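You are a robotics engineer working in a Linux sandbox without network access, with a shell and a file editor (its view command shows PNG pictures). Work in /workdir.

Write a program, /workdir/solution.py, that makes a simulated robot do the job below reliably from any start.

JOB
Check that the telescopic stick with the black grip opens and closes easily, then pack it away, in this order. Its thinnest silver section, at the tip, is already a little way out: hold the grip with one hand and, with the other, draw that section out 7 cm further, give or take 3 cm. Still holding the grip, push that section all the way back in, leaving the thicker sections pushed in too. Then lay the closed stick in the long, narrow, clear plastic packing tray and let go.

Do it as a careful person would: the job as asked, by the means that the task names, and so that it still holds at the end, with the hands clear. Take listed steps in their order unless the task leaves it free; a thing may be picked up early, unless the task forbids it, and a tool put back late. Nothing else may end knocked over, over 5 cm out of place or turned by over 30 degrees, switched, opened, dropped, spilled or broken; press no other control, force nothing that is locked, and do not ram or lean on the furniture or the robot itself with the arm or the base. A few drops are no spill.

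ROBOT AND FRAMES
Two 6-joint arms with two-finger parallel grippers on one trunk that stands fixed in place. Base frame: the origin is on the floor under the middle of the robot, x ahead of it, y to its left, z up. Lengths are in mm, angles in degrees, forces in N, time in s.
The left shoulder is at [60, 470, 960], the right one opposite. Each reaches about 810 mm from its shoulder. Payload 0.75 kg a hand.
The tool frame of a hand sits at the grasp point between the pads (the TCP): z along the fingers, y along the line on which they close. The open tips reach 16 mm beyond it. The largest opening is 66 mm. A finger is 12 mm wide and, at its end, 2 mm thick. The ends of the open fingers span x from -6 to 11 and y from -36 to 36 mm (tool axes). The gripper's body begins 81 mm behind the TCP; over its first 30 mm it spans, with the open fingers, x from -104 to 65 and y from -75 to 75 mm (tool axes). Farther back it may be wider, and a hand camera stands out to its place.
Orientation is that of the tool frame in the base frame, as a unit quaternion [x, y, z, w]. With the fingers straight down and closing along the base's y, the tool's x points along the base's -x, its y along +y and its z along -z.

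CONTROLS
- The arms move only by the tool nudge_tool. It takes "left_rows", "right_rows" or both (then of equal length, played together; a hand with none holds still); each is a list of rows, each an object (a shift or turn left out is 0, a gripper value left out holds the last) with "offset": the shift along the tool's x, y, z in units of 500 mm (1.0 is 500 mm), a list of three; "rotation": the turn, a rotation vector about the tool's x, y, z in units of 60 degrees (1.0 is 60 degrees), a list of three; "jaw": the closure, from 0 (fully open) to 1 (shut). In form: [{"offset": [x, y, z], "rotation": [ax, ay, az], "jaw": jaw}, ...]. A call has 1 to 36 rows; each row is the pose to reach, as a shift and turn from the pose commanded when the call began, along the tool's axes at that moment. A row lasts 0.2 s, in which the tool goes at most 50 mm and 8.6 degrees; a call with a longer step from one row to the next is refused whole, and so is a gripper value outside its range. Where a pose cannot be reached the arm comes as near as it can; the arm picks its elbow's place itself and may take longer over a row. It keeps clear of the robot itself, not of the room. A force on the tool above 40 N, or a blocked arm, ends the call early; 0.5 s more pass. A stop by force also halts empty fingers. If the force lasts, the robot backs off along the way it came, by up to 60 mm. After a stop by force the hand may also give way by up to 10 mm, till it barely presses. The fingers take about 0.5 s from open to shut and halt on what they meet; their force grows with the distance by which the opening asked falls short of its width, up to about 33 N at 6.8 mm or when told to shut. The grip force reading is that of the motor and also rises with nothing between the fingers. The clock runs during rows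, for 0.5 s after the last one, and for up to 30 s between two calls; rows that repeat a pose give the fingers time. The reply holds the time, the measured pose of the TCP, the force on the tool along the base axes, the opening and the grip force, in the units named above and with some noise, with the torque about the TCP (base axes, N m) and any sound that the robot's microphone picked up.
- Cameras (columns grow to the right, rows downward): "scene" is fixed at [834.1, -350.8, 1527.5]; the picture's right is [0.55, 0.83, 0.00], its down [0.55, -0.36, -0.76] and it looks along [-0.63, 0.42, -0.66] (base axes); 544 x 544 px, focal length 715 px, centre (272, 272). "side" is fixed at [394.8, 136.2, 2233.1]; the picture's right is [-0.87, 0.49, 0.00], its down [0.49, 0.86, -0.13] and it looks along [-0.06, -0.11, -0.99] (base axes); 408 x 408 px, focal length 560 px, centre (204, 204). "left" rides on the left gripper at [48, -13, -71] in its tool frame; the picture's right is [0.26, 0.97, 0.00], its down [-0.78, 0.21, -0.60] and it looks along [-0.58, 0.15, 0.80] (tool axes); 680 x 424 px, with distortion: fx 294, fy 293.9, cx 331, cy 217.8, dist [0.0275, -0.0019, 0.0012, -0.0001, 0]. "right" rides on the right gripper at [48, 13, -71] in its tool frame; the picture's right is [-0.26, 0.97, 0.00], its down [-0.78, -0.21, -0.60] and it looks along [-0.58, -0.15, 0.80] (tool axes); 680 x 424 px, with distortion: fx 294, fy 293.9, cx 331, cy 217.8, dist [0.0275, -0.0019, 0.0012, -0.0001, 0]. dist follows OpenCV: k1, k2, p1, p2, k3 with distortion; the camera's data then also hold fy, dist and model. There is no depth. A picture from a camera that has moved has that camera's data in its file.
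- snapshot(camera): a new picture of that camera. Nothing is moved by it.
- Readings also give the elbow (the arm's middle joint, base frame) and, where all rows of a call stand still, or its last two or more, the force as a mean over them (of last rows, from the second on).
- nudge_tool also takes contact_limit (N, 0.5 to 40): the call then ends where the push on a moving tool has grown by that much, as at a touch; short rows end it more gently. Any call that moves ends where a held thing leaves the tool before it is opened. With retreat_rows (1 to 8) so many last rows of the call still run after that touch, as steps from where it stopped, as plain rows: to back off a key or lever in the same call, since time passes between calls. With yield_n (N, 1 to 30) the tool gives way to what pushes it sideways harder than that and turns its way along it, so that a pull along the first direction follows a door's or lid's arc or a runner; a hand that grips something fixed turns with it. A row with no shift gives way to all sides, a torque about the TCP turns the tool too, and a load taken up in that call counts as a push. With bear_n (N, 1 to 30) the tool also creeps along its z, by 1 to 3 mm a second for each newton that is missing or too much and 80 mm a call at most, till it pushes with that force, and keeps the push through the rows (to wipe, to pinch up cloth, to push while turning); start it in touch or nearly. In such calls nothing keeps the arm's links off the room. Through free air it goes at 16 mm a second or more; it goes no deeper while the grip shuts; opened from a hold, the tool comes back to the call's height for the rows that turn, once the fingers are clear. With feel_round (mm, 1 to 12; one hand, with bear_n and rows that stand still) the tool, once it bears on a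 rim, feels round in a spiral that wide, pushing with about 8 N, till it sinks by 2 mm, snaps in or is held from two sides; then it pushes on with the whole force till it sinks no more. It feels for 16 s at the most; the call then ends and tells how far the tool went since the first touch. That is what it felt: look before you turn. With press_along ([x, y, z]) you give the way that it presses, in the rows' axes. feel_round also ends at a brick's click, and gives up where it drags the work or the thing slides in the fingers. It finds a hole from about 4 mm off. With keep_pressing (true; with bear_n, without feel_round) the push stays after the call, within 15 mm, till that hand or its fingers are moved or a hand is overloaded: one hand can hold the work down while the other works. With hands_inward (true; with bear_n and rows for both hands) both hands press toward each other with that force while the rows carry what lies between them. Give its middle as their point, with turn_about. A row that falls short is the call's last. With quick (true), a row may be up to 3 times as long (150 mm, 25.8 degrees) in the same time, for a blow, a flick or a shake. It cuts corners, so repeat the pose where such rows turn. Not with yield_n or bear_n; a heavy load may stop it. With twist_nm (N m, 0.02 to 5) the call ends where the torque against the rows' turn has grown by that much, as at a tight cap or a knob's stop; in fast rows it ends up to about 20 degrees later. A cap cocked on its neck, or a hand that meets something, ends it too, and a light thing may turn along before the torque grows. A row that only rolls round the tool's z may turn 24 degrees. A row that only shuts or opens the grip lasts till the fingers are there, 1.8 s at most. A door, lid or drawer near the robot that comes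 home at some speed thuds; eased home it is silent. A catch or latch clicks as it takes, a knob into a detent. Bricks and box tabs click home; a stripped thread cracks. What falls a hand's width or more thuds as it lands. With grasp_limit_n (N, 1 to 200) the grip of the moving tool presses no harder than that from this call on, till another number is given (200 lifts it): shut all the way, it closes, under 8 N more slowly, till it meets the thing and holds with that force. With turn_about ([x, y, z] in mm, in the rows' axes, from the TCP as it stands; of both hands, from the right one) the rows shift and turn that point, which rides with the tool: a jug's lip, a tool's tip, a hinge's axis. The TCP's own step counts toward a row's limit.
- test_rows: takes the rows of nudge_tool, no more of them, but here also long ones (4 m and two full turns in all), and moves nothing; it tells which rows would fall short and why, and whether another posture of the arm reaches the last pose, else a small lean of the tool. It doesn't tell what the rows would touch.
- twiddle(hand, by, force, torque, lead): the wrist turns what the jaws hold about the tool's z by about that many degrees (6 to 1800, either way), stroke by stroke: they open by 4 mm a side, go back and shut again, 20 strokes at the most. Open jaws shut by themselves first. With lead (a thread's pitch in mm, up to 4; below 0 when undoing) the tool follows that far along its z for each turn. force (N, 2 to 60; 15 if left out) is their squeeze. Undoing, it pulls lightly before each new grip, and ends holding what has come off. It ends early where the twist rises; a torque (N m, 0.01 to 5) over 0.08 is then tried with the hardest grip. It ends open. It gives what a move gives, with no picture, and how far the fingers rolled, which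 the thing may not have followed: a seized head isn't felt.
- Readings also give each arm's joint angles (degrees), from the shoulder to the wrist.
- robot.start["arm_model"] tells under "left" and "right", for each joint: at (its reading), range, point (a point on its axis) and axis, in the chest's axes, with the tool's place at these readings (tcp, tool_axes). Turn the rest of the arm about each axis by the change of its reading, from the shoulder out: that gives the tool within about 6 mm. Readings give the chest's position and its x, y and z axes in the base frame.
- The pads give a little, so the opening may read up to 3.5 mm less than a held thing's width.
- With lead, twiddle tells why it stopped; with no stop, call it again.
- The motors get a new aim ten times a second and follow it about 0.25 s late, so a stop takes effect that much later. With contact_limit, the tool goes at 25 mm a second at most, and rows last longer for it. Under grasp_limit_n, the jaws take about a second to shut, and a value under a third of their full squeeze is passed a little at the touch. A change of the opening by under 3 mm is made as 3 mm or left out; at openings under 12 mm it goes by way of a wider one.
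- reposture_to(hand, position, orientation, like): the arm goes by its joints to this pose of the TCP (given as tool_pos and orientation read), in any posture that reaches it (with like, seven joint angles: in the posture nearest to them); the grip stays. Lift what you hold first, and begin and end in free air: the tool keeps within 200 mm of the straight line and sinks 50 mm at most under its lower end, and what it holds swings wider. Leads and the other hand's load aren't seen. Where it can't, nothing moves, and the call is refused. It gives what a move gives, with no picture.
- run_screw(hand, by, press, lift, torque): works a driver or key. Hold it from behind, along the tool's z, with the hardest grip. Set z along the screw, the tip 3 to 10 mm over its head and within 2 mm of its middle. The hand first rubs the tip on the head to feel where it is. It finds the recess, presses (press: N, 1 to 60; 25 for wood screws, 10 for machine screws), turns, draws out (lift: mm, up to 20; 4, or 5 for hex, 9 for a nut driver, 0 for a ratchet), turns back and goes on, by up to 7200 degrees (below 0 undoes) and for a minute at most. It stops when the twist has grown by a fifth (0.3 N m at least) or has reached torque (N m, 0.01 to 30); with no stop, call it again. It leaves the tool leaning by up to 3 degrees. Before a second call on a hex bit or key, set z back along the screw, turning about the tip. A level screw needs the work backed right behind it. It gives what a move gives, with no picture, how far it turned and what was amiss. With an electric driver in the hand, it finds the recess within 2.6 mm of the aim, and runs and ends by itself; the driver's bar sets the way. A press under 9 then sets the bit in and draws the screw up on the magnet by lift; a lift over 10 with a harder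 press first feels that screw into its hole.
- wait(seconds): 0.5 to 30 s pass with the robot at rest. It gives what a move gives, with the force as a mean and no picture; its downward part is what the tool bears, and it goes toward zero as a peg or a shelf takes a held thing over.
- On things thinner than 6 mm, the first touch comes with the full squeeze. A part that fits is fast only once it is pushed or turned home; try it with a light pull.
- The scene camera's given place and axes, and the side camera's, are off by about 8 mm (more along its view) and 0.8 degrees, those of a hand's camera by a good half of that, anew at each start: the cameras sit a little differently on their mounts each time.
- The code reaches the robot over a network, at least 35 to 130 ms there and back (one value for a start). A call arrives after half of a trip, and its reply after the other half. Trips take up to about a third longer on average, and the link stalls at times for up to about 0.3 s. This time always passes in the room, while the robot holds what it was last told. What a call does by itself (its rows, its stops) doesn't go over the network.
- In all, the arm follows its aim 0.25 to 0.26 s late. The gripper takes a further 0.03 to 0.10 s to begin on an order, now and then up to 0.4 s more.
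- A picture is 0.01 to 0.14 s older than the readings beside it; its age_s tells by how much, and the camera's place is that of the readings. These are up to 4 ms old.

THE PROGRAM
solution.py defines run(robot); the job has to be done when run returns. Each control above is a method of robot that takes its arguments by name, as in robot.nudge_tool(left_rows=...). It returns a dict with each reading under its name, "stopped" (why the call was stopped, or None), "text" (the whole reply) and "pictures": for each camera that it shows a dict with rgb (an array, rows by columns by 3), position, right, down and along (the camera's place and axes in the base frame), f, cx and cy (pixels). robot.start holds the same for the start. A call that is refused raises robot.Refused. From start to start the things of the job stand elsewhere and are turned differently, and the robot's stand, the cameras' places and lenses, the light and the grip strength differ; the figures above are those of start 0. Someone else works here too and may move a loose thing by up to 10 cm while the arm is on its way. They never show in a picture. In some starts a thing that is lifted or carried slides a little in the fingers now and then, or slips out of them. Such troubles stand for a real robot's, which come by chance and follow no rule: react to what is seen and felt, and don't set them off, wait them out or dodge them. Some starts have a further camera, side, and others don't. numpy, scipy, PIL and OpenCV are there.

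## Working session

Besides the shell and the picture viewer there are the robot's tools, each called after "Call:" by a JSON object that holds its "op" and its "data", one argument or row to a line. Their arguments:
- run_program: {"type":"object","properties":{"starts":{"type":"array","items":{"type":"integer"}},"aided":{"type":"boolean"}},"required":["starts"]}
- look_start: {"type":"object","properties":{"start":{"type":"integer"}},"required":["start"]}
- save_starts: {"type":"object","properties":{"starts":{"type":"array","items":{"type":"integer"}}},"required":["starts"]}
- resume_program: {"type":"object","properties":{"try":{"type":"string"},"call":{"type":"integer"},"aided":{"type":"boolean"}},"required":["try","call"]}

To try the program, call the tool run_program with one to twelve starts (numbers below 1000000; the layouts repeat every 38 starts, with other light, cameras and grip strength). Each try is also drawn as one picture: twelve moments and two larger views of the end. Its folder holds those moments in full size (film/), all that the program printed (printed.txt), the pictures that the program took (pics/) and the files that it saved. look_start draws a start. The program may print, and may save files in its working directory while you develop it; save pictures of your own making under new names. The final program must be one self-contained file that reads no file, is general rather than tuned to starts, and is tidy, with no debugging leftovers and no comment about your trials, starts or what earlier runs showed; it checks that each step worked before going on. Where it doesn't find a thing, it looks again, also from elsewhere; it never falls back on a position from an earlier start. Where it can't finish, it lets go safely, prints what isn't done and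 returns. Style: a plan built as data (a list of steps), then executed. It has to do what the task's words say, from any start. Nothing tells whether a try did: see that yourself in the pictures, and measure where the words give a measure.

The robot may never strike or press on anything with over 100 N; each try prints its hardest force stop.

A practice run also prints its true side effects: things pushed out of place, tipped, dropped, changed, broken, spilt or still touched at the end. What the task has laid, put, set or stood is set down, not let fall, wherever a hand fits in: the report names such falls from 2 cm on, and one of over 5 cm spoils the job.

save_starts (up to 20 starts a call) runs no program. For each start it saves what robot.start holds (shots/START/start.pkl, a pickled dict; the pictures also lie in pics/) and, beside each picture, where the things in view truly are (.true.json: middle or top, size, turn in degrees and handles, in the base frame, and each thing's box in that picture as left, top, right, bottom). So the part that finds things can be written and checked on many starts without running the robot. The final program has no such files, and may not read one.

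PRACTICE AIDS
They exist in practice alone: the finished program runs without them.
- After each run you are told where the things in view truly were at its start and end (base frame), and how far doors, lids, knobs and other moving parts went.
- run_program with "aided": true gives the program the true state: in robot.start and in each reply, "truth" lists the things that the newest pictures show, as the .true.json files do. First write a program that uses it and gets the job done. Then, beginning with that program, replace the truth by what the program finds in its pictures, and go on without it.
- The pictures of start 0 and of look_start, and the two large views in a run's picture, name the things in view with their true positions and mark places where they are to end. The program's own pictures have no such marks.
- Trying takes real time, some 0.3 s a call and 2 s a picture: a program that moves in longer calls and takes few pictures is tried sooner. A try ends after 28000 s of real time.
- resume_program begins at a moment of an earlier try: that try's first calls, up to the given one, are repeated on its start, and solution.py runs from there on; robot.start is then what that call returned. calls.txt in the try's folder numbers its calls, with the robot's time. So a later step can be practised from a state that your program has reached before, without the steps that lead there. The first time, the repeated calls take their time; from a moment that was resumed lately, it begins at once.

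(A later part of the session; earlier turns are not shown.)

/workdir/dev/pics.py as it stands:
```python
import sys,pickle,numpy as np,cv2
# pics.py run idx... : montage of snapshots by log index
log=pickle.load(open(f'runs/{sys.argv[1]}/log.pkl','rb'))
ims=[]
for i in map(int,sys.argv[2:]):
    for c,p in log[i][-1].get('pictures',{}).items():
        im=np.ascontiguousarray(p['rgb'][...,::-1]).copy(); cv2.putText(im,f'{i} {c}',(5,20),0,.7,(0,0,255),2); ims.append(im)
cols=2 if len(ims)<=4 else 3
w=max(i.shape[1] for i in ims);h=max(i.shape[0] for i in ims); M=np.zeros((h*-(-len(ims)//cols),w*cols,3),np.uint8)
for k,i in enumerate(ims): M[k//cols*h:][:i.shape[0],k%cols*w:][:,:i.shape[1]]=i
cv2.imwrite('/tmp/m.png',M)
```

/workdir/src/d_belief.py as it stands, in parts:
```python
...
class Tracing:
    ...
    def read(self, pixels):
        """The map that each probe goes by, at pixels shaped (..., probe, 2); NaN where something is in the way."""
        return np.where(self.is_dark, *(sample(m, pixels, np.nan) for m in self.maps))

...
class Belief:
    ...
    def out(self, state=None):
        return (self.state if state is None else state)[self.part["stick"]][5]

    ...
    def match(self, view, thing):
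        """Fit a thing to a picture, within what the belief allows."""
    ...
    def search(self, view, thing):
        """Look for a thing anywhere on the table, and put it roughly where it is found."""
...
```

Call:
{"op": "run_program", "data": {
  "starts": [6,8,12,13,14,16,11],
  "aided": true
}}

```text
start 6: the program ran to its end; ended at 232 s after 246 calls; force stops 0; side effects: none; picture: runs/019_start6/film.png
truly, at the start (base frame, mm): telescopic stick middle [456.0, 238.0, 940.0], turned -79.0 degrees; stick tip section middle [442.0, 163.0, 940.0], slid to 35.0 (shut 0.0, open 218.0); clear packing tray middle [571.0, 9.0, 937.0], turned 90.0 degrees; microphone middle [286.0, 512.0, 1254.0], turned to 0.0 degrees (shut 0.0, open 25.0); wrist cord middle [546.0, 380.0, 932.0]; zip case lid middle [512.0, 455.0, 945.0], turned to 167.3 degrees (shut 0.0, open 178.0); white charging lead middle [495.0, 475.0, 940.0]; quick start card middle [546.0, 460.0, 943.0], turned 95.0 degrees; small white plug middle [554.0, 471.0, 944.0], turned 95.0 degrees; big white plug middle [549.0, 485.0, 941.0], turned 95.0 degrees; camera light button middle [680.0, 189.0, 956.0], slid to -0.0 (shut 0.0, open 2.0); camera power button middle [682.0, 172.0, 956.0], slid to -0.0 (shut 0.0, open 2.0); inspection camera middle [680.0, 189.0, 943.0], turned 98.0 degrees; zip case middle [504.0, 542.0, 940.0], turned 95.0 degrees; mirror tip middle [695.0, -75.0, 952.0], turned 68.0 degrees
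truly, at the end (base frame, mm): telescopic stick middle [570.0, 24.0, 945.0], turned 179.0 degrees; stick tip section middle [570.0, -18.0, 945.0], slid to 0.0 (shut 0.0, open 218.0); clear packing tray middle [571.0, 9.0, 937.0], turned 90.0 degrees; practice wall middle [510.0, -610.0, 1080.0], turned 90.0 degrees; practice wall hatch middle [570.0, -608.0, 1014.0], turned to 0.0 degrees (shut 0.0, open 130.0); practice drain pipe middle [748.0, -391.0, 990.0], turned 90.0 degrees; mirror tip middle [695.0, -75.0, 952.0], turned 68.0 degrees; magnet tip middle [710.0, -30.0, 956.0], turned 63.0 degrees; hook tip middle [695.0, 15.0, 960.0], turned 59.0 degrees
truly, parts that move: stick tip section slides from 0 (shut) to 218 (open) mm: 35 at the start, -0 to 102.5 on the way, 0 at the end; microphone turns from 0 (shut) to 25 (open) degrees: 0 at the start, 0 to 0 on the way, 0 at the end; zip case lid turns from 0 (shut) to 178 (open) degrees: 167.3 at the start, 167.3 to 167.3 on the way, 167.3 at the end; camera light button slides from 0 (shut) to 2 (open) mm: -0 at the start, -0 to -0 on the way, -0 at the end; camera power button slides from 0 (shut) to 2 (open) mm: -0 at the start, -0 to -0 on the way, -0 at the end; practice wall hatch turns from 0 (shut) to 130 (open) degrees: 0 at the start, 0 to 0 on the way, 0 at the end; viewer power button slides from 0 (shut) to 2 (open) mm: -0 at the start, -0 to -0 on the way, -0 at the end; stick fourth section slides from 0 (shut) to 218 (open) mm: 0 at the start, 0 to 0.6 on the way, 0 at the end
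DROP at push c1 0.0 0.0 # 128 [479.8 -12.5 970.8]
width after 0.0
Setback while trying to push the tip section all the way in: the stick slipped out of the fingers.
The stick has been opened and closed, and lies in the tray.

start 8: the program ran to its end; ended at 176 s after 177 calls; force stops 1, the hardest at 40 N; side effects: none; picture: runs/019_start8/film.png
truly, at the start (base frame, mm): telescopic stick middle [456.0, 189.0, 940.0], turned -79.0 degrees; stick tip section middle [442.0, 113.0, 940.0], slid to 35.0 (shut 0.0, open 218.0); clear packing tray middle [542.0, 72.0, 937.0], turned 89.0 degrees; stick fourth section middle [452.0, 168.0, 940.0], slid to 0.0 (shut 0.0, open 218.0); stick third section middle [453.0, 172.0, 940.0], slid to 0.0 (shut 0.0, open 218.0); stick second section middle [454.0, 176.0, 940.0], slid to 0.0 (shut 0.0, open 218.0); stick first section middle [454.0, 180.0, 940.0], slid to 0.0 (shut 0.0, open 218.0); wrist cord middle [546.0, 331.0, 932.0]; zip case lid middle [512.0, 406.0, 945.0], turned to 167.3 degrees (shut 0.0, open 178.0); lid pocket cord middle [516.0, 407.0, 950.0]; white charging lead middle [495.0, 425.0, 940.0]; lid pocket cord middle [532.0, 409.0, 950.0]; lid pocket cord middle [545.0, 410.0, 950.0]; quick start card middle [546.0, 410.0, 943.0], turned 95.0 degrees; lid pocket cord middle [558.0, 411.0, 950.0]; small white plug middle [553.0, 421.0, 944.0], turned 95.0 degrees
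truly, at the end (base frame, mm): telescopic stick middle [545.0, 89.0, 945.0], turned 0.0 degrees; stick tip section middle [544.0, 47.0, 945.0], slid to 0.0 (shut 0.0, open 218.0); clear packing tray middle [540.0, 72.0, 937.0], turned 90.0 degrees; mirror tip middle [695.0, -125.0, 952.0], turned 68.0 degrees; magnet tip middle [710.0, -80.0, 956.0], turned 63.0 degrees; practice drain pipe middle [748.0, -440.0, 990.0], turned 90.0 degrees; practice wall middle [510.0, -660.0, 1080.0], turned 90.0 degrees; stick fourth section middle [545.0, 68.0, 945.0], slid to 0.0 (shut 0.0, open 218.0); stick third section middle [545.0, 72.0, 945.0], slid to 0.0 (shut 0.0, open 218.0); stick second section middle [545.0, 76.0, 945.0], slid to 0.0 (shut 0.0, open 218.0); hook tip middle [695.0, -35.0, 960.0], turned 59.0 degrees; stick first section middle [545.0, 80.0, 945.0], slid to 0.0 (shut 0.0, open 218.0)
truly, parts that move: stick tip section slides from 0 (shut) to 218 (open) mm: 35 at the start, -0 to 103.9 on the way, 0 at the end; stick fourth section slides from 0 (shut) to 218 (open) mm: 0 at the start, 0 to 0.6 on the way, 0 at the end; stick third section slides from 0 (shut) to 218 (open) mm: 0 at the start, 0 to 0.5 on the way, 0 at the end; stick second section slides from 0 (shut) to 218 (open) mm: 0 at the start, 0 to 0.5 on the way, 0 at the end; stick first section slides from 0 (shut) to 218 (open) mm: 0 at the start, 0 to 0.4 on the way, 0 at the end; zip case lid turns from 0 (shut) to 178 (open) degrees: 167.3 at the start, 167.3 to 167.3 on the way, 167.3 at the end; camera power button slides from 0 (shut) to 2 (open) mm: -0 at the start, -0 to -0 on the way, -0 at the end; camera light button slides from 0 (shut) to 2 (open) mm: -0 at the start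, -0 to -0 on the way, -0 at the end
DROP at draw c1 0.0 0.0 # 77 [467.7  29.1 964.7]
width after 0.0
Setback while trying to draw the tip section out by 7 cm: the stick slipped out of the fingers.
  !! 105 row 3 (left hand): the force on the tool passed its limit at 40  []
The stick has been opened and closed, and lies in the tray.

start 12: the program ran to its end; ended at 208 s after 202 calls; force stops 0; side effects: none; picture: runs/019_start12/film.png
truly, at the start (base frame, mm): telescopic stick middle [406.0, 138.0, 940.0], turned -79.0 degrees; stick tip section middle [392.0, 63.0, 940.0], slid to 35.0 (shut 0.0, open 218.0); clear packing tray middle [566.0, -14.0, 937.0], turned 87.0 degrees; stick first section middle [404.0, 130.0, 940.0], slid to 0.0 (shut 0.0, open 218.0); stick second section middle [404.0, 126.0, 940.0], slid to 0.0 (shut 0.0, open 218.0); stick third section middle [403.0, 122.0, 940.0], slid to 0.0 (shut 0.0, open 218.0); stick fourth section middle [402.0, 118.0, 940.0], slid to 0.0 (shut 0.0, open 218.0); wrist cord middle [496.0, 280.0, 932.0]; camera light button middle [630.0, 89.0, 956.0], slid to -0.0 (shut 0.0, open 2.0); lid pocket cord middle [466.0, 357.0, 950.0]; zip case lid middle [462.0, 355.0, 945.0], turned to 167.3 degrees (shut 0.0, open 178.0); camera power button middle [632.0, 72.0, 956.0], slid to -0.0 (shut 0.0, open 2.0); lid pocket cord middle [482.0, 358.0, 950.0]; inspection camera middle [630.0, 89.0, 943.0], turned 98.0 degrees; lid pocket cord middle [495.0, 360.0, 950.0]; quick start card middle [496.0, 360.0, 943.0], turned 95.0 degrees
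truly, at the end (base frame, mm): telescopic stick middle [566.0, 4.0, 945.0], turned 177.0 degrees; stick tip section middle [564.0, -38.0, 945.0], slid to 0.0 (shut 0.0, open 218.0); clear packing tray middle [566.0, -14.0, 937.0], turned 87.0 degrees; mirror tip middle [645.0, -175.0, 952.0], turned 68.0 degrees; magnet tip middle [660.0, -130.0, 956.0], turned 63.0 degrees; stick second section middle [565.0, -9.0, 945.0], slid to 0.0 (shut 0.0, open 218.0); hook tip middle [645.0, -85.0, 960.0], turned 59.0 degrees; stick first section middle [565.0, -5.0, 945.0], slid to 0.0 (shut 0.0, open 218.0); practice drain pipe middle [698.0, -490.0, 990.0], turned 90.0 degrees; practice wall middle [460.0, -710.0, 1080.0], turned 90.0 degrees; steel parts dish middle [770.0, -85.0, 944.0], turned 90.0 degrees; inspection camera middle [630.0, 89.0, 943.0], turned 98.0 degrees
truly, parts that move: stick tip section slides from 0 (shut) to 218 (open) mm: 35 at the start, -0 to 105.9 on the way, 0 at the end; stick first section slides from 0 (shut) to 218 (open) mm: 0 at the start, 0 to 0.4 on the way, 0 at the end; stick second section slides from 0 (shut) to 218 (open) mm: 0 at the start, 0 to 0.5 on the way, 0 at the end; stick third section slides from 0 (shut) to 218 (open) mm: 0 at the start, 0 to 0.6 on the way, 0 at the end; stick fourth section slides from 0 (shut) to 218 (open) mm: 0 at the start, 0 to 0.6 on the way, 0 at the end; camera light button slides from 0 (shut) to 2 (open) mm: -0 at the start, -0 to -0 on the way, -0 at the end; zip case lid turns from 0 (shut) to 178 (open) degrees: 167.3 at the start, 167.3 to 167.3 on the way, 167.3 at the end; camera power button slides from 0 (shut) to 2 (open) mm: -0 at the start, -0 to -0 on the way, -0 at the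 end
DROP at draw c2 0.0 0.0 # 83 [423.8 -58.3 968.5]
width after 0.0
Setback while trying to draw the tip section out by 7 cm: the stick slipped out of the fingers.
The stick has been opened and closed, and lies in the tray.

start 13: the program ran to its end; ended at 138 s after 128 calls; force stops 0; side effects: none; picture: runs/019_start13/film.png
truly, at the start (base frame, mm): telescopic stick middle [456.0, 189.0, 940.0], turned -79.0 degrees; stick tip section middle [442.0, 113.0, 940.0], slid to 35.0 (shut 0.0, open 218.0); clear packing tray middle [591.0, 129.0, 937.0], turned -82.0 degrees; stick fourth section middle [452.0, 168.0, 940.0], slid to 0.0 (shut 0.0, open 218.0); stick third section middle [453.0, 172.0, 940.0], slid to 0.0 (shut 0.0, open 218.0); stick second section middle [454.0, 176.0, 940.0], slid to 0.0 (shut 0.0, open 218.0); stick first section middle [454.0, 180.0, 940.0], slid to 0.0 (shut 0.0, open 218.0); foam windscreen middle [248.0, 432.0, 1300.0], turned 72.0 degrees; microphone middle [285.0, 462.0, 1254.0], turned to 0.0 degrees (shut 0.0, open 25.0); wrist cord middle [546.0, 331.0, 932.0]; zip case lid middle [512.0, 406.0, 945.0], turned to 167.3 degrees (shut 0.0, open 178.0); lid pocket cord middle [516.0, 407.0, 950.0]; white charging lead middle [495.0, 425.0, 940.0]; lid pocket cord middle [532.0, 409.0, 950.0]; lid pocket cord middle [545.0, 410.0, 950.0]; quick start card middle [546.0, 410.0, 943.0], turned 95.0 degrees
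truly, at the end (base frame, mm): telescopic stick middle [594.0, 152.0, 945.0], turned 11.0 degrees; stick tip section middle [601.0, 110.0, 944.0], slid to 0.0 (shut 0.0, open 218.0); clear packing tray middle [593.0, 129.0, 937.0], turned -81.0 degrees; mirror tip middle [695.0, -125.0, 952.0], turned 68.0 degrees; magnet tip middle [710.0, -80.0, 956.0], turned 63.0 degrees; practice drain pipe middle [748.0, -440.0, 990.0], turned 90.0 degrees; practice wall middle [510.0, -660.0, 1080.0], turned 90.0 degrees; hook tip middle [695.0, -35.0, 960.0], turned 59.0 degrees
truly, parts that move: stick tip section slides from 0 (shut) to 218 (open) mm: 35 at the start, -0 to 102.8 on the way, 0 at the end; stick fourth section slides from 0 (shut) to 218 (open) mm: 0 at the start, 0 to 0.5 on the way, 0 at the end; stick third section slides from 0 (shut) to 218 (open) mm: 0 at the start, 0 to 0.5 on the way, 0 at the end; stick second section slides from 0 (shut) to 218 (open) mm: 0 at the start, 0 to 0.4 on the way, 0 at the end; stick first section slides from 0 (shut) to 218 (open) mm: 0 at the start, 0 to 0.4 on the way, 0.3 at the end; microphone turns from 0 (shut) to 25 (open) degrees: 0 at the start, 0 to 0 on the way, 0 at the end; zip case lid turns from 0 (shut) to 178 (open) degrees: 167.3 at the start, 167.3 to 167.3 on the way, 167.3 at the end; camera power button slides from 0 (shut) to 2 (open) mm: -0 at the start, -0 to -0 on the way, -0 at the end
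DROP at pack over -16.0 0.0 # 112 [587.9 154.9 970.6]
width after 0.0
Setback while trying to lay the stick in the tray: the stick slipped out of the fingers.
The stick has been opened and closed, and lies in the tray.

start 14: the program ran to its end; ended at 183 s after 153 calls; force stops 0; side effects: none; picture: runs/019_start14/film.png
truly, at the start (base frame, mm): telescopic stick middle [456.0, 188.0, 940.0], turned -79.0 degrees; stick tip section middle [442.0, 113.0, 940.0], slid to 35.0 (shut 0.0, open 218.0); clear packing tray middle [602.0, 126.0, 937.0], turned -96.0 degrees; wrist cord middle [546.0, 330.0, 932.0]; zip case lid middle [512.0, 405.0, 945.0], turned to 167.3 degrees (shut 0.0, open 178.0); lid pocket cord middle [516.0, 407.0, 950.0]; white charging lead middle [495.0, 425.0, 940.0]; lid pocket cord middle [532.0, 408.0, 950.0]; lid pocket cord middle [545.0, 410.0, 950.0]; quick start card middle [546.0, 410.0, 943.0], turned 95.0 degrees; lid pocket cord middle [558.0, 411.0, 950.0]; small white plug middle [554.0, 421.0, 944.0], turned 95.0 degrees; big white plug middle [549.0, 435.0, 941.0], turned 95.0 degrees; zip case middle [504.0, 492.0, 940.0], turned 95.0 degrees; warranty card middle [397.0, 555.0, 930.0], turned 107.0 degrees; camera light button middle [680.0, 139.0, 956.0], slid to -0.0 (shut 0.0, open 2.0)
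truly, at the end (base frame, mm): telescopic stick middle [608.0, 142.0, 945.0], turned -6.0 degrees; stick tip section middle [604.0, 100.0, 945.0], slid to 0.0 (shut 0.0, open 218.0); clear packing tray middle [603.0, 126.0, 937.0], turned -96.0 degrees; mirror tip middle [695.0, -125.0, 952.0], turned 68.0 degrees; magnet tip middle [710.0, -80.0, 956.0], turned 63.0 degrees; practice drain pipe middle [748.0, -440.0, 990.0], turned 90.0 degrees; practice wall middle [510.0, -660.0, 1080.0], turned 90.0 degrees; hook tip middle [695.0, -35.0, 960.0], turned 59.0 degrees; practice wall hatch middle [570.0, -658.0, 1014.0], turned to 0.0 degrees (shut 0.0, open 130.0)
truly, parts that move: stick tip section slides from 0 (shut) to 218 (open) mm: 35 at the start, -0 to 103.8 on the way, 0 at the end; zip case lid turns from 0 (shut) to 178 (open) degrees: 167.3 at the start, 167.3 to 167.3 on the way, 167.3 at the end; camera light button slides from 0 (shut) to 2 (open) mm: -0 at the start, -0 to -0 on the way, -0 at the end; camera power button slides from 0 (shut) to 2 (open) mm: -0 at the start, -0 to -0 on the way, -0 at the end; practice wall hatch turns from 0 (shut) to 130 (open) degrees: 0 at the start, 0 to 0 on the way, 0 at the end; stick fourth section slides from 0 (shut) to 218 (open) mm: 0 at the start, 0 to 0.6 on the way, 0 at the end; stick third section slides from 0 (shut) to 218 (open) mm: 0 at the start, 0 to 0.5 on the way, 0 at the end; stick second section slides from 0 (shut) to 218 (open) mm: 0 at the start, 0 to 0.5 on the way, 0 at the end
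DROP at pack over 0.0 12.0 # 114 [601.  147.2 958.8]
width after 19.9
The stick has been opened and closed, and lies in the tray.

start 16: the program ran to its end; ended at 120 s after 119 calls; force stops 0; side effects: none; picture: runs/019_start16/film.png
truly, at the start (base frame, mm): telescopic stick middle [456.0, 188.0, 940.0], turned -79.0 degrees; stick tip section middle [442.0, 113.0, 940.0], slid to 35.0 (shut 0.0, open 218.0); clear packing tray middle [579.0, 66.0, 937.0], turned 100.0 degrees; stick fourth section middle [452.0, 168.0, 940.0], slid to 0.0 (shut 0.0, open 218.0); stick third section middle [453.0, 172.0, 940.0], slid to 0.0 (shut 0.0, open 218.0); stick second section middle [454.0, 176.0, 940.0], slid to 0.0 (shut 0.0, open 218.0); stick first section middle [454.0, 180.0, 940.0], slid to 0.0 (shut 0.0, open 218.0); wrist cord middle [546.0, 330.0, 932.0]; zip case lid middle [512.0, 405.0, 945.0], turned to 167.3 degrees (shut 0.0, open 178.0); lid pocket cord middle [516.0, 407.0, 950.0]; white charging lead middle [495.0, 425.0, 940.0]; lid pocket cord middle [532.0, 408.0, 950.0]; lid pocket cord middle [545.0, 410.0, 950.0]; quick start card middle [546.0, 410.0, 943.0], turned 95.0 degrees; lid pocket cord middle [558.0, 411.0, 950.0]
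truly, at the end (base frame, mm): telescopic stick middle [579.0, 85.0, 944.0], turned 10.0 degrees; stick tip section middle [586.0, 44.0, 944.0], slid to 0.0 (shut 0.0, open 218.0); clear packing tray middle [579.0, 67.0, 937.0], turned 100.0 degrees; mirror tip middle [695.0, -125.0, 952.0], turned 68.0 degrees; magnet tip middle [710.0, -80.0, 956.0], turned 63.0 degrees; practice drain pipe middle [748.0, -440.0, 990.0], turned 90.0 degrees; practice wall middle [510.0, -660.0, 1080.0], turned 90.0 degrees; hook tip middle [695.0, -35.0, 960.0], turned 59.0 degrees; stick second section middle [581.0, 72.0, 944.0], slid to 0.0 (shut 0.0, open 218.0); stick first section middle [580.0, 76.0, 944.0], slid to 0.0 (shut 0.0, open 218.0)
truly, parts that move: stick tip section slides from 0 (shut) to 218 (open) mm: 35 at the start, -0 to 105.4 on the way, 0 at the end; stick fourth section slides from 0 (shut) to 218 (open) mm: 0 at the start, 0 to 0.5 on the way, 0 at the end; stick third section slides from 0 (shut) to 218 (open) mm: 0 at the start, 0 to 0.5 on the way, 0 at the end; stick second section slides from 0 (shut) to 218 (open) mm: 0 at the start, 0 to 0.4 on the way, 0 at the end; stick first section slides from 0 (shut) to 218 (open) mm: 0 at the start, 0 to 0.4 on the way, 0 at the end; zip case lid turns from 0 (shut) to 178 (open) degrees: 167.3 at the start, 167.3 to 167.3 on the way, 167.3 at the end; camera power button slides from 0 (shut) to 2 (open) mm: -0 at the start, -0 to -0 on the way, -0 at the end; camera light button slides from 0 (shut) to 2 (open) mm: -0 at the start, -0 to -0 on the way, -0 at the end
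DROP at pack over 18.0 0.0 # 107 [569.5  84.2 972.2]
width after 0.0
Setback while trying to lay the stick in the tray: the stick slipped out of the fingers.
The stick has been opened and closed, and lies in the tray.

start 11: the program ran to its end; ended at 703 s after 613 calls; force stops 3, the hardest at 40 N; side effects: stick tray tipped; stick tray was pushed out of place; picture: runs/019_start11/film.png
truly, at the start (base frame, mm): telescopic stick middle [456.0, 89.0, 940.0], turned -79.0 degrees; stick tip section middle [442.0, 13.0, 940.0], slid to 35.0 (shut 0.0, open 218.0); clear packing tray middle [572.0, -47.0, 937.0], turned 75.0 degrees; stick fourth section middle [452.0, 68.0, 940.0], slid to 0.0 (shut 0.0, open 218.0); stick third section middle [453.0, 72.0, 940.0], slid to 0.0 (shut 0.0, open 218.0); stick second section middle [454.0, 76.0, 940.0], slid to 0.0 (shut 0.0, open 218.0); stick first section middle [454.0, 80.0, 940.0], slid to 0.0 (shut 0.0, open 218.0); wrist cord middle [546.0, 231.0, 932.0]; zip case lid middle [512.0, 306.0, 945.0], turned to 167.3 degrees (shut 0.0, open 178.0); lid pocket cord middle [516.0, 307.0, 950.0]; white charging lead middle [495.0, 325.0, 940.0]; lid pocket cord middle [532.0, 309.0, 950.0]; lid pocket cord middle [545.0, 310.0, 950.0]; quick start card middle [546.0, 310.0, 943.0], turned 95.0 degrees; lid pocket cord middle [558.0, 311.0, 950.0]; small white plug middle [553.0, 321.0, 944.0], turned 95.0 degrees
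truly, at the end (base frame, mm): telescopic stick middle [466.0, 79.0, 955.0], turned 12.0 degrees; stick tip section middle [475.0, 38.0, 955.0], slid to 0.0 (shut 0.0, open 218.0); clear packing tray middle [465.0, 61.0, 937.0], turned 103.0 degrees; mirror tip middle [695.0, -225.0, 952.0], turned 68.0 degrees; magnet tip middle [710.0, -180.0, 956.0], turned 63.0 degrees; hook tip middle [695.0, -135.0, 960.0], turned 59.0 degrees; stick fourth section middle [470.0, 58.0, 955.0], slid to 0.0 (shut 0.0, open 218.0); stick third section middle [469.0, 62.0, 955.0], slid to 0.0 (shut 0.0, open 218.0); stick second section middle [468.0, 66.0, 955.0], slid to 0.0 (shut 0.0, open 218.0); stick first section middle [468.0, 70.0, 955.0], slid to 0.0 (shut 0.0, open 218.0); camera power button middle [682.0, 22.0, 956.0], slid to -0.0 (shut 0.0, open 2.0); camera light button middle [680.0, 39.0, 956.0], slid to -0.0 (shut 0.0, open 2.0); inspection camera middle [680.0, 39.0, 943.0], turned 98.0 degrees; practice drain pipe middle [748.0, -540.0, 990.0], turned 90.0 degrees
truly, parts that move: stick tip section slides from 0 (shut) to 218 (open) mm: 35 at the start, -0 to 104.4 on the way, 0 at the end; stick fourth section slides from 0 (shut) to 218 (open) mm: 0 at the start, 0 to 0.6 on the way, 0 at the end; stick third section slides from 0 (shut) to 218 (open) mm: 0 at the start, 0 to 0.5 on the way, 0 at the end; stick second section slides from 0 (shut) to 218 (open) mm: 0 at the start, 0 to 0.5 on the way, 0 at the end; stick first section slides from 0 (shut) to 218 (open) mm: 0 at the start, 0 to 0.4 on the way, 0 at the end; zip case lid turns from 0 (shut) to 178 (open) degrees: 167.3 at the start, 167.3 to 178 on the way, 177.6 at the end; camera light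 button slides from 0 (shut) to 2 (open) mm: -0 at the start, -0 to -0 on the way, -0 at the end; camera power button slides from 0 (shut) to 2 (open) mm: -0 at the start, -0 to -0 on the way, -0 at the end
the tray.
  !! 305 row 4 (left hand): the force on the tool passed its limit at 40  []
  !! 309 row 4 (left hand): the force on the tool passed its limit at 40  []
  !! 314 row 3 (left hand): the force on the tool passed its limit at 40  []
Setback while trying to take a hold that gets to the tray: the left arm did not get there (stopped in row 3 (left hand): the force on the tool passed its limit at 40 N (the readings are from after the stop); the commanded pose is now the measured one).
Setback while trying to clear the hands away and see that the stick lies in the tray: the stick does not lie closed in the tray.
Setback while trying to clear the hands away and see that the stick lies in the tray: the stick does not lie closed in the tray.
Setback while trying to clear the hands away and see that the stick lies in the tray: the stick does not lie closed in the tray.
Setback while trying to take a hold that gets to the tray: the left hand does not see the stick.
Setback while trying to take a hold that gets to the tray: the left hand does not see the stick.
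Setback while trying to take a hold that gets to the tray: the left hand does not see the stick.
Setback while trying to take a hold that gets to the tray: the left hand does not see the stick.
Setback while trying to take a hold that gets to the tray: the left hand does not see the stick.
Not done: take a hold that gets to the tray; lay the stick in the tray; clear the hands away and see that the stick lies in the tray.
```

View /workdir/runs/019_start11/film.png

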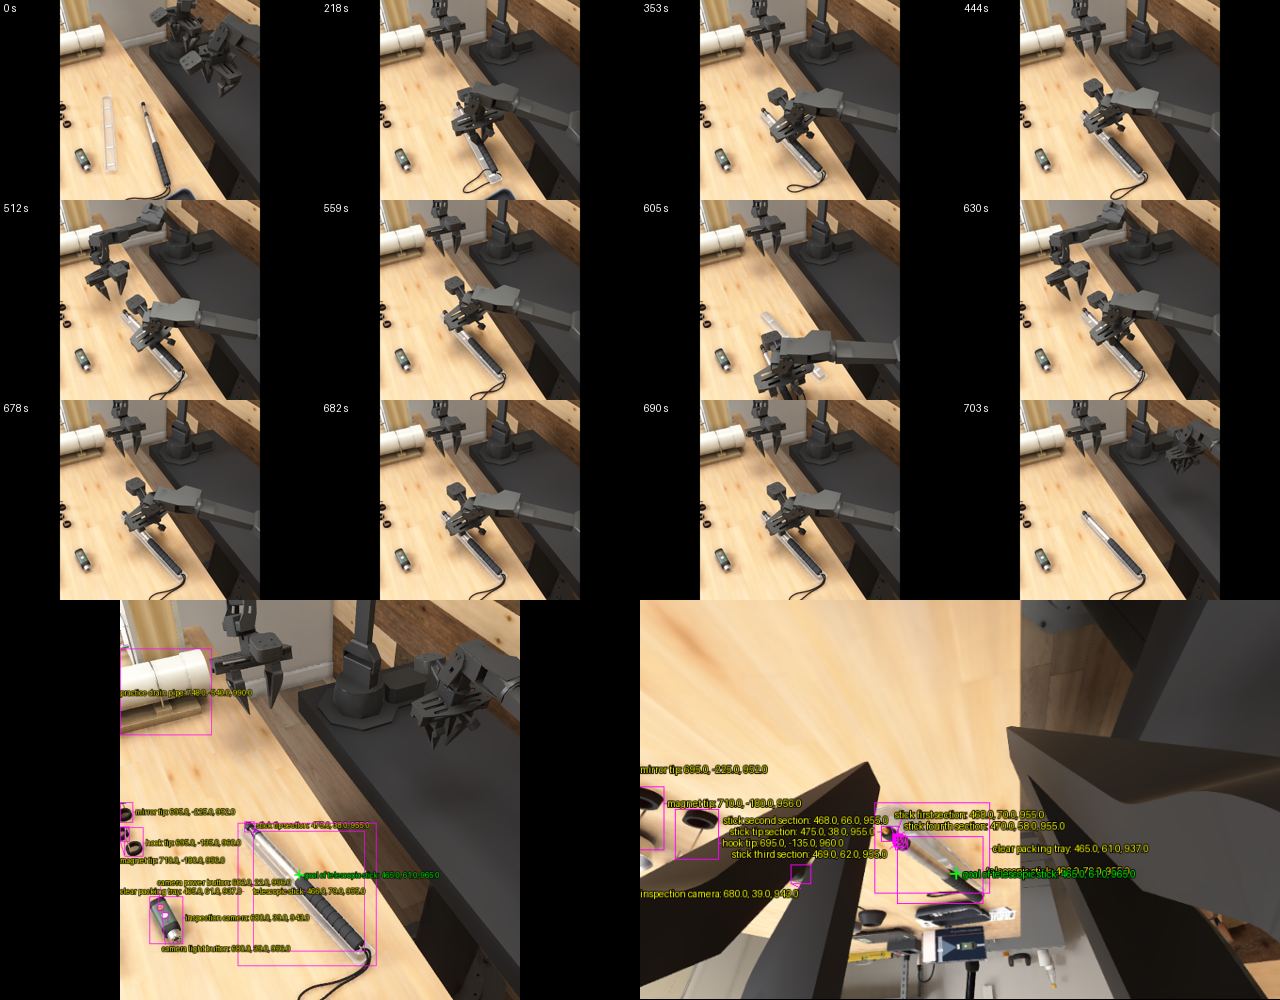

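```bash
cd /workdir && awk '/DROP/{f=1} f' runs/019_start11/dbg.txt | grep -v "^        " | cut -c1-150 | awk 'NR<=62'
```

```text
DROP at pack over -25.0 -8.0 # 110 [577.6 -34.  970.9]
width after 0.0
 > #115 let_go
Setback while trying to lay the stick in the tray: the stick slipped out of the fingers.
== find #116 t133.9 cal['left', 'right'] play [0.2 1.6 0.7 0.2 0.3 0.2] [0.3 1.6 0.6 0.4 0.2 0.2]
   #120 stick [573.5 -37.8 945.1] yaw-108.1 dip0.4 out47.5 |T [571. -39. 945.] yaw-19.0 tip42.1 dz0.0
   #120 tray [568.5 -44.  930.3] yaw71.6 |T [566. -45. 937.] yaw71.0
== take_grip #120 t133.9 cal['left', 'right'] 
 > #120 close_on right 60 p32
   #124 move right [ 552.5 -102.5  956.5] miss[-0.9 -0.1 -0.4] 0.3deg n3 F[-3.3 -2.5 -4.4] elbow1198
   #127 stick [572.9 -38.2 944.6] yaw-108.2 dip0.3 out47.5 |T [569. -39. 945.] yaw-19.0 tip41.1 dz0.0
   #127 tray [567.6 -44.4 930.2] yaw71.5 |T [564. -45. 937.] yaw71.0
   width 19.2 force 33.3
 > #128 set_down [462.5  74.  940.1]
 > #128 lift
   #129 move right [ 552.5 -102.6  978.7] miss[ 0.1 -0.5 -1.1] 0.3deg n1 F[-2.6 -2.9 -4.5] elbow1199
   #132 stick [570.3 -38.1 965.8] yaw-107.8 dip0.2 out47.5 |T [567. -39. 967.] yaw-19.0 tip41.1 dz0.0
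   #132 tray [563.4 -52.8 931.7] yaw70.9 |T [560. -44. 959.] yaw70.0
 > #132 carry [462.5  74.  940.1] 965.8016865621947
   #133 move right [463.    6.4 977.8] miss[-0.3  2.3 -1.1] 0.5deg n1 F[12.8 12.6  2.7] elbow1180
   #138 move right [463.    6.4 952.1] miss[-0.   0.3  4.7] 0.5deg n5 F[-3.8 -5.5  7.2] elbow1184
 > #138 let_go 44.0
   #140 move right [462.8   6.6 982.1] miss[-0.3 -1.1 -9.5] 1.0deg n1 F[-17.7 -18.4  -5.1] elbow1182
   #143 stick [451.2  71.4 940.7] yaw-89.5 dip0.0 out47.5 |T [448.  74. 946.] yaw0.0 tip42.0 dz-1.0
   #143 tray [454.   64.6 929.6] yaw89.7 |T [451.  65. 939.] yaw89.0
   #144 move right [464.7   0.7 983.2] miss[-0.3  1.1 -8.3] 0.6deg n1 F[-7.  -5.5 -3. ] elbow1179
 > #145 close_on left 60 p24
   #147 move left [451.4  17.2 989.1] miss[-0.2 -0.1  0.8] 0.2deg n1 F[-5.5  5.9 -5. ] elbow1185
   #150 stick [450.9  71.8 942. ] yaw-89.3 dip0.1 out-0.5 |T [448.  74. 946.] yaw0.0 tip42.0 dz-1.0
   #150 tray [454.1  64.7 929.6] yaw89.7 |T [451.  65. 939.] yaw89.0
   #152 move left [451.6  17.6 975.3] miss[ 0.1  1.3 -1.5] 0.2deg n1 F[-8.   6.8 -5.5] elbow1187
   #155 stick [451.   72.2 942.7] yaw-89.4 dip-0.0 out-0.3 |T [448.  74. 946.] yaw0.0 tip42.0 dz-1.0
   #155 tray [454.2  64.7 929.6] yaw89.7 |T [451.  65. 939.] yaw89.0
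Setback while trying to take the black grip in the left hand: the left hand does not see the stick.
== find #155 t180.7 cal['left', 'right'] play [0.2 1.6 0.7 0.2 0.3 0.2] [0.3 1.6 0.6 0.4 0.2 0.2]
   #159 stick [451.1  72.4 943. ] yaw-89.4 dip0.1 out-0.0 |T [448.  74. 946.] yaw0.0 tip42.0 dz-1.0
   #159 tray [454.2  64.8 929.6] yaw89.7 |T [451.  65. 939.] yaw89.0
== take_for_tray #159 t180.7 cal['left', 'right'] 
 > #159 close_on left -20 p0
   #160 move left [451.5  19.1 985. ] miss[-0.3 -0.   0.4] 0.2deg n1 F[-7.8  8.2 -6. ] elbow1186
   #163 move left [451.   92.4 990. ] miss[-0.6  0.3 -0.3] 0.1deg n1 F[ 17.6 -18.7   8.3] elbow1174
   #166 stick [451.3  72.7 943.4] yaw-89.5 dip0.2 out0.3 |T [448.  74. 946.] yaw0.0 tip42.0 dz-1.0
   #166 tray [454.4  64.7 929.6] yaw89.7 |T [451.  65. 939.] yaw89.0
   #169 move left [451.3  92.7 975.8] miss[ 0.4  0.8 -3.2] 0.3deg n2 F[ 1.3  0.5 -1.2] elbow1175
   #172 stick [451.5  72.9 943.9] yaw-89.6 dip0.3 out0.4 |T [448.  74. 946.] yaw0.0 tip42.0 dz-1.0
   #172 tray [454.5  64.7 929.6] yaw89.7 |T [451.  65. 939.] yaw89.0
   #173 move left [451.4  92.9 956. ] miss[-0.4 -0.7  0.2] 0.3deg n1 F[-7.7  8.  -5.6] elbow1177
   #176 stick [452.5  71.6 944.2] yaw-90.6 dip0.5 out0.1 |T [449.  72. 946.] yaw-2.0 tip42.0 dz-1.0
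   #176 tray [455.6  63.5 929.5] yaw88.9 |T [452.  64. 938.] yaw89.0
   #178 move left [453.   91.8 956.6] miss[-1.1  0.1  0.5] 0.2deg n2 F[ 4.1 -3.4  1.9] elbow1175
   #181 stick [452.8  71.6 944.9] yaw-90.9 dip0.5 out0.1 |T [449.  72. 946.] yaw-3.0 tip42.0 dz0.0
   #181 tray [455.8  63.  929.7] yaw89.3 |T [452.  64. 939.] yaw89.0
   width 20.0 force 33.1
 > #182 set_down [514.2 158.  940.1]
 > #182 lift
   #183 move left [452.5  91.6 979.5] miss[-0.8  0.4 -2.2] 0.5deg n1 F[-17.5  17.1 -11. ] elbow1172
   #186 stick [450.7  71.6 965.3] yaw-91.1 dip0.4 out0.3 |T [447.  72. 966.] yaw-2.0 tip42.0 dz0.0
   #186 tray [456.1  62.7 929.9] yaw89.3 |T [453.  63. 939.] yaw89.0
 > #186 carry [514.2 158.  940.1] 965.008230303387
   #187 move left [514.2 178.4 977.2] miss[ 0.6 -1.2 -3. ] 0.5deg n1 F[ 15.8 -11.1   4.7] elbow1180
   #188 move left [514.2 178.4 952.3] miss[0.3 1.2 1.6] 0.4deg n1 F[ 2.7 -2.2  2.2] elbow1184
 > #188 let_go 44.0
```

```bash
cd /workdir && grep -A1 "#120 stick\|#127 stick\|#132 stick\|#132 tray" runs/019_start11/dbg.txt | cut -c1-900; python3 dev/pics.py 019_start11 117 118 119 125; grep -h "width [0-9]" runs/01[4-9]_*/dbg.txt | awk '{print $2}' | sort -n | uniq -c | tr '\n' ';'
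```

```text
   #120 stick [573.5 -37.8 945.1] yaw-108.1 dip0.4 out47.5 |T [571. -39. 945.] yaw-19.0 tip42.1 dz0.0
        left:BAD 0/0 x0/0 c0.00 s0.0 | right:38/38 x10/10 c0.55 s2.8 | scene:43/45 x15/17 c0.50 s1.5 | side:37/38 x11/12 c0.55 s0.7
--
   #127 stick [572.9 -38.2 944.6] yaw-108.2 dip0.3 out47.5 |T [569. -39. 945.] yaw-19.0 tip41.1 dz0.0
        right:36/36 x10/10 c0.50 s0.7 | scene:43/44 x15/16 c0.50 s1.6 | side:36/40 x8/12 c0.54 s0.6
--
   #132 stick [570.3 -38.1 965.8] yaw-107.8 dip0.2 out47.5 |T [567. -39. 967.] yaw-19.0 tip41.1 dz0.0
        right:13/15 x2/3 c0.48 s1.2 | scene:41/42 x13/14 c0.56 s2.0 | side:37/40 x9/12 c0.57 s0.7
   #132 tray [563.4 -52.8 931.7] yaw70.9 |T [560. -44. 959.] yaw70.0
        right:BAD 2/3 x0/0 c0.11 s0.3 | scene:BAD 22/35 x4/8 c0.28 s0.6 | side:BAD 17/30 x5/14 c0.57 s0.9 | right:BAD 5/10 x0/0 c0.04 s1.2 | scene:26/26 x5/5 c0.58 s1.8 | side:BAD 14/23 x1/8 c0.67 s1.4 | right:BAD 1/3 x0/0 c0.20 s0.4 | scene:27/27 x5/5 c0.56 s3.8 | side:18/24 x4/9 c0.65 s1.2
      3 12.6;     13 12.7;     14 12.8;     37 12.9;     20 13.0;      1 13.3;      2 15.2;      2 15.3;     20 15.4;     18 15.5;      9 15.6;      1 15.7;      1 19.2;      6 19.7;     14 19.8;      8 19.9;     17 20.0;      4 20.1;      1 20.2;      1 20.3;      2 20.4;
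```

View /tmp/m.png

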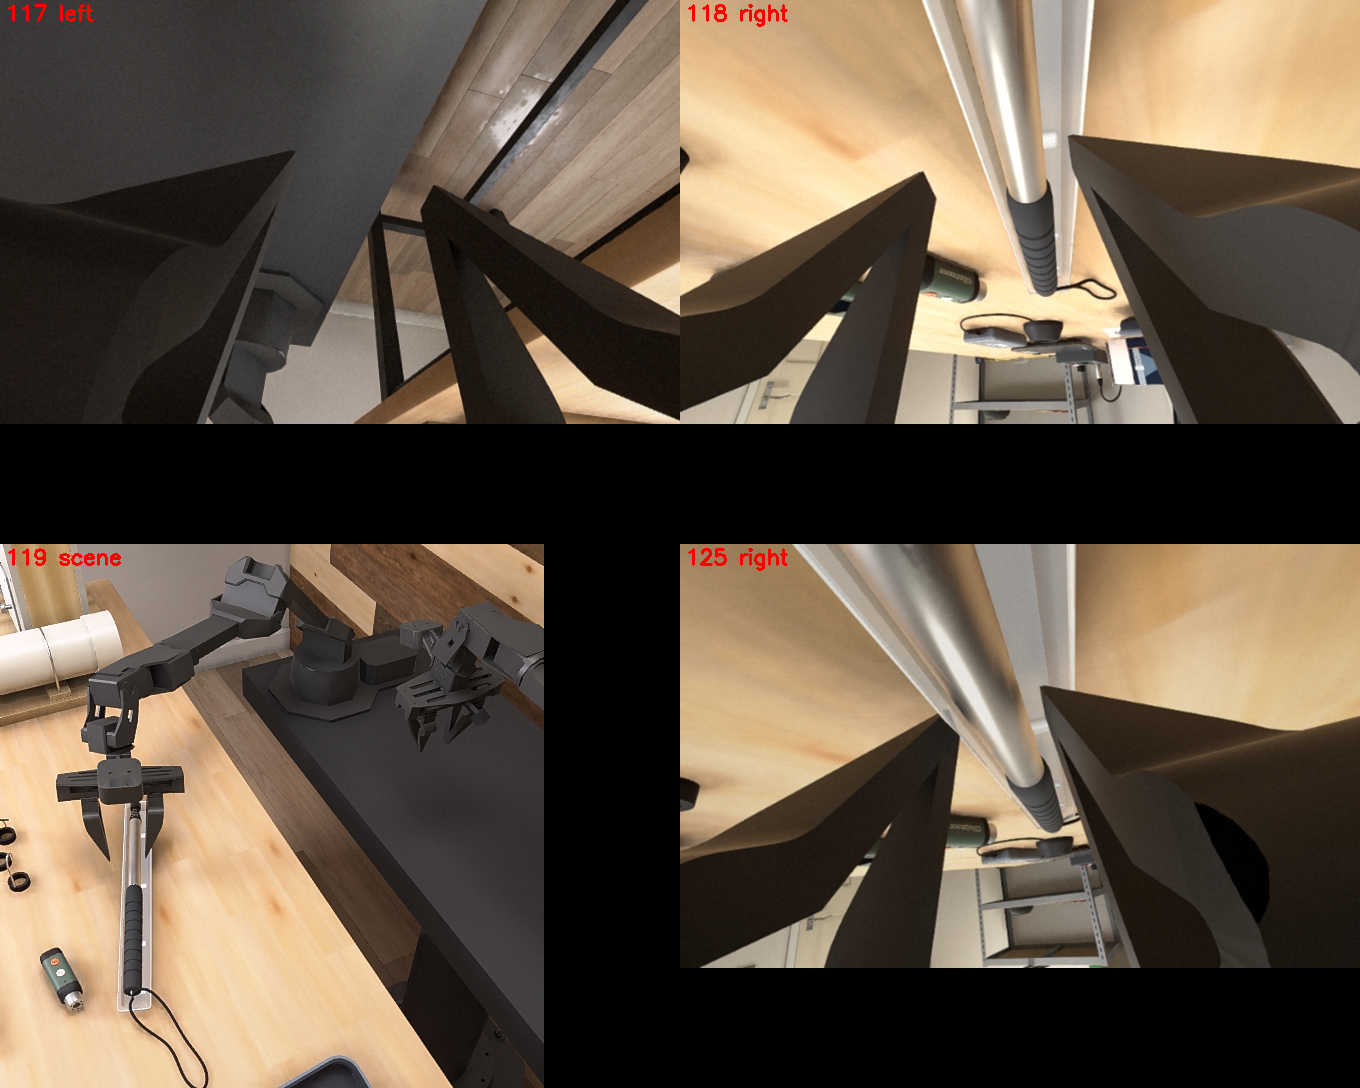

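```bash
cd /workdir && awk '/DROP/{exit} {print}' runs/019_start11/dbg.txt | grep -A1 "stick \[\|==\| > " | grep -v "^--\|tray \[" | tail -28 | cut -c1-700
```

```text
        right:27/28 x27/28 c0.41 s0.3 | scene:49/49 x31/31 c0.47 s0.2 | side:BAD 24/44 x23/32 c0.27 s0.6 | right:27/29 x27/28 c0.40 s0.3 | scene:49/49 x31/31 c0.47 s0.4 | side:BAD 25/43 x24/31 c0.27 s0.6 | right:27/29 x27/28 c0.40 s0.3 | scene:49/49 x31/31 c0.47 s0.3 | side:BAD 25/43 x24/31 c0.27 s0.6
   #75 stick [465.2  88.1 963.7] yaw-90.1 dip2.0 out-1.2 |T [465.  91. 964.] yaw-90.0 tip42.0 dz-2.0
        right:23/24 x23/24 c0.57 s0.6 | left:BAD 7/9 x0/0 c0.61 s1.0 | scene:43/43 x25/25 c0.52 s0.5 | side:BAD 21/40 x20/28 c0.29 s0.7 | right:23/24 x23/24 c0.57 s0.3 | left:BAD 7/9 x0/0 c0.62 s0.9 | scene:43/43 x25/25 c0.52 s0.4 | side:BAD 22/41 x20/28 c0.28 s0.6 | right:19/24 x19/24 c0.53 s0.4 | left:BAD 7/9 x0/0 c0.61 s1.0 | scene:43/43 x25/25 c0.52 s0.5 | side:BAD 23/40 x21/27 c0.29 s0.7
== take_for_tray #75 t77.7 cal['left', 'right'] 
   #76 move right [ 465.6  -72.9 1005.7] miss[ 0.4 -0.1  0.5] 0.3deg n1 F[-0.8 -0.8 -1.3] elbow1222
 > #77 set_down [462.8  74.  940.1]
 > #77 carry [462.8  74.  940.1] 963.7267408643542
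   #78 move left [467.7 101.6 970.3] miss[-2.1 -1.2  2.8] 0.3deg n1 F[-18.8  17.  -10.7] elbow1175
 > #79 let_go 44.0
   #81 move left [467.6 100.6 982.1] miss[ 0.3 -0.2  0.1] 0.3deg n1 F[ 5.2 -6.3  3.6] elbow1171
   #84 stick [463.2  72.9 940.2] yaw-100.0 dip-0.0 out-0.8 |T [463.  75. 941.] yaw-10.0 tip41.6 dz0.0
        left:38/42 x25/27 c0.53 s0.3 | scene:41/45 x16/20 c0.50 s0.4 | side:26/29 x24/25 c0.37 s0.3
 > #85 close_on right 60 p24
   #88 move right [452.2   9.9 984. ] miss[ 0.8  0.6 -0.4] 0.5deg n2 F[ 9.5 11.1  0.8] elbow1174
   #91 stick [463.4  73.  940.2] yaw-100.0 dip-0.0 out-0.7 |T [463.  75. 941.] yaw-10.0 tip41.6 dz0.0
        right:36/36 x10/10 c0.55 s0.4 | scene:53/53 x25/25 c0.55 s0.2 | side:31/37 x6/10 c0.52 s0.3
   #96 stick [463.4  73.  940.2] yaw-100.0 dip-0.0 out-0.7 |T [463.  75. 941.] yaw-10.0 tip41.6 dz0.0
        right:34/37 x8/10 c0.51 s0.2 | scene:52/52 x24/24 c0.53 s0.1 | side:31/38 x6/10 c0.50 s0.2
   #100 stick [463.5  73.1 940.3] yaw-100.0 dip0.1 out47.2 |T [463.  75. 941.] yaw-10.0 tip41.6 dz0.0
        right:31/35 x7/9 c0.49 s0.2 | scene:46/47 x18/19 c0.52 s0.2 | side:BAD 28/36 x3/9 c0.50 s0.2 | right:31/35 x7/9 c0.49 s0.1 | scene:45/47 x17/19 c0.51 s0.3 | side:BAD 29/36 x3/9 c0.50 s0.5 | right:31/35 x7/9 c0.49 s0.2 | scene:48/49 x20/21 c0.55 s1.1 | side:29/35 x3/8 c0.51 s0.2
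== pack #101 t113.5 cal['left', 'right'] 
 > #101 lift
   #102 move right [452.1  11.  976.2] miss[ 1.3  0.1 -5. ] 0.7deg n1 F[-5.  -4.9 -4.3] elbow1171
   #105 stick [464.6  73.2 961.3] yaw-100.7 dip-0.4 out47.3 |T [464.  76. 961.] yaw163.0 tip42.8 dz1.0
        right:8/8 x1/1 c0.42 s1.1 | scene:42/46 x14/18 c0.56 s0.6 | side:32/37 x7/10 c0.57 s0.5
   #109 stick [463.2  73.5 963.8] yaw-100.6 dip-0.4 out47.5 |T [463.  76. 964.] yaw167.0 tip41.8 dz0.0
        right:8/10 x2/2 c0.41 s0.3 | scene:42/46 x14/18 c0.56 s0.5 | side:31/37 x6/9 c0.57 s0.4
 > #109 carry [577.1 -32.5 954.5] 967.5714285714286
```

```bash
cd /workdir && cat > dev/endmargin.py <<'EOF'
import sys,re,glob,numpy as np
np.set_printoptions(precision=1,suppress=True,linewidth=200)
for d in [d for a in sys.argv[1:] for d in sorted(glob.glob(f'/workdir/runs/{a}*'))]:
    L=open(d+'/dbg.txt').read().split('\n')
    s=[l for l in L if re.match(r'   #\d+ stick \[',l)][-1]; t=[l for l in L if re.match(r'   #\d+ tray \[',l)][-1]
    m=re.search(r'stick \[(.*?)\] yaw(\S+) dip(\S+) out(\S+)',s); P=np.array(m[1].split(),float); y,dip,out=map(float,m.groups()[1:])
    m=re.search(r'tray \[(.*?)\] yaw(\S+)',t); T=np.array(m[1].split(),float); a=np.radians(float(m[2])); u=np.array([np.cos(a),np.sin(a),0]); u*=-np.sign(u[1])
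    v=np.array([np.cos(np.radians(y)),np.sin(np.radians(y)),-np.radians(dip)])
    ends=P+np.outer([-140,174],v)-(np.r_[T[:2],944.45]+np.outer([-157,157],u))
    print(d.split('/')[-1][:16].ljust(16),'along',round(ends[0]@u,1),'across',ends@np.cross([0,0,1],u),'up',ends[:,2],'out',out)
EOF
python3 dev/endmargin.py 014 015 016 018 019
```

```text
014_start10      along -0.5 across [3.  6.3] up [0.4 1. ] out -1.2
014_start2       along -0.4 across [1.6 2.1] up [-0.8  0.3] out 0.1
014_start29      along 0.8 across [-0.8 -2.4] up [-1.   0.1] out -0.3
014_start33      along 0.3 across [-1.2 -2.8] up [1.4 0.8] out -0.0
015_start0       along -0.2 across [2.6 3.1] up [-0.3  0.3] out -0.6
015_start1       along 1.3 across [3.2 6.4] up [-0.2 -0.2] out -0.3
015_start11      along 0.0 across [4.5 5.1] up [-0.7 -0.1] out -1.1
015_start12      along 1.6 across [-0.6 -0.6] up [0.4 0.4] out -0.6
015_start13      along 0.8 across [4.1 4.1] up [0.5 0.5] out -0.0
015_start14      along -1.2 across [2.7 3.2] up [0.1 0.7] out -0.5
015_start16      along 0.5 across [4.  4.6] up [0.  0.6] out -0.3
015_start17      along -0.4 across [4.1 1.9] up [ 0.2 -0.4] out -0.4
015_start4       along 0.2 across [-1.5 -2. ] up [0.2 0.8] out 0.1
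015_start5       along -0.3 across [ 3.5 -4.7] up [-0.3  0.3] out -0.6
015_start6       along -0.5 across [-2.4 -1.8] up [ 0.5 -0.1] out -0.2
015_start7       along 0.3 across [3.1 5.9] up [-0.6 -0.6] out 0.2
016_start12230   along 2.1 across [4. 4.] up [0.6 0. ] out -0.7
016_start152025  along 0.8 across [3.  5.2] up [-0.2  0.4] out -0.9
016_start2121    along 0.5 across [3.4 3.9] up [-1.3 -0.7] out -0.5
016_start29549   along 0.6 across [2.2 2.8] up [-0.3  0.3] out -0.6
016_start342026  along -1.9 across [7.1 3.8] up [ 2.1 -0.1] out -0.7
016_start3859    along 0.9 across [1.3 1.3] up [0.3 0.3] out -1.2
016_start456028  along -0.9 across [-4.2 -3.1] up [ 0.3 -0.3] out -0.8
016_start57024   along 0.9 across [3.6 1.4] up [0.1 0.1] out -0.8
016_start666     along 0.1 across [-2.7 -2.7] up [0.1 0.1] out -1.0
016_start760030  along -0.7 across [1.9 1.3] up [0.  0.6] out -0.8
016_start9522    along -2.2 across [ 0.1 -1. ] up [3.2 0.4] out -0.2
018_start0       along -0.9 across [2.9 5. ] up [0. 0.] out -0.5
018_start1       along 0.5 across [2.8 3.9] up [-0.1  0.5] out -0.4
018_start2       along -0.8 across [1.6 5.4] up [-1.2 -1.2] out -0.2
018_start4       along -0.5 across [ 3.  -3.5] up [0.3 0.3] out 0.0
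018_start5       along 3.7 across [ 0.1 -1.5] up [-1.5 -0.9] out -0.4
018_start6       along 31.1 across [-93.1 -90.4] up [23.4 21.7] out 103.8
019_start11      along -1.0 across [4.3 3.2] up [ 7.2 11.1] out 0.3
019_start12      along -0.5 across [-1.5 -0.4] up [0.3 0.9] out -0.9
019_start13      along -4.9 across [1.4 6.9] up [ 2.6 -3.4] out 0.1
019_start14      along 0.6 across [3.2 4.3] up [0.1 0.7] out -0.4
019_start16      along -1.4 across [4.  1.8] up [0. 0.] out -0.5
019_start6       along 0.2 across [-0.  -2.2] up [-0.4  1.3] out -0.8
019_start8       along -0.0 across [3.4 4.5] up [1.5 0.4] out 0.2
```

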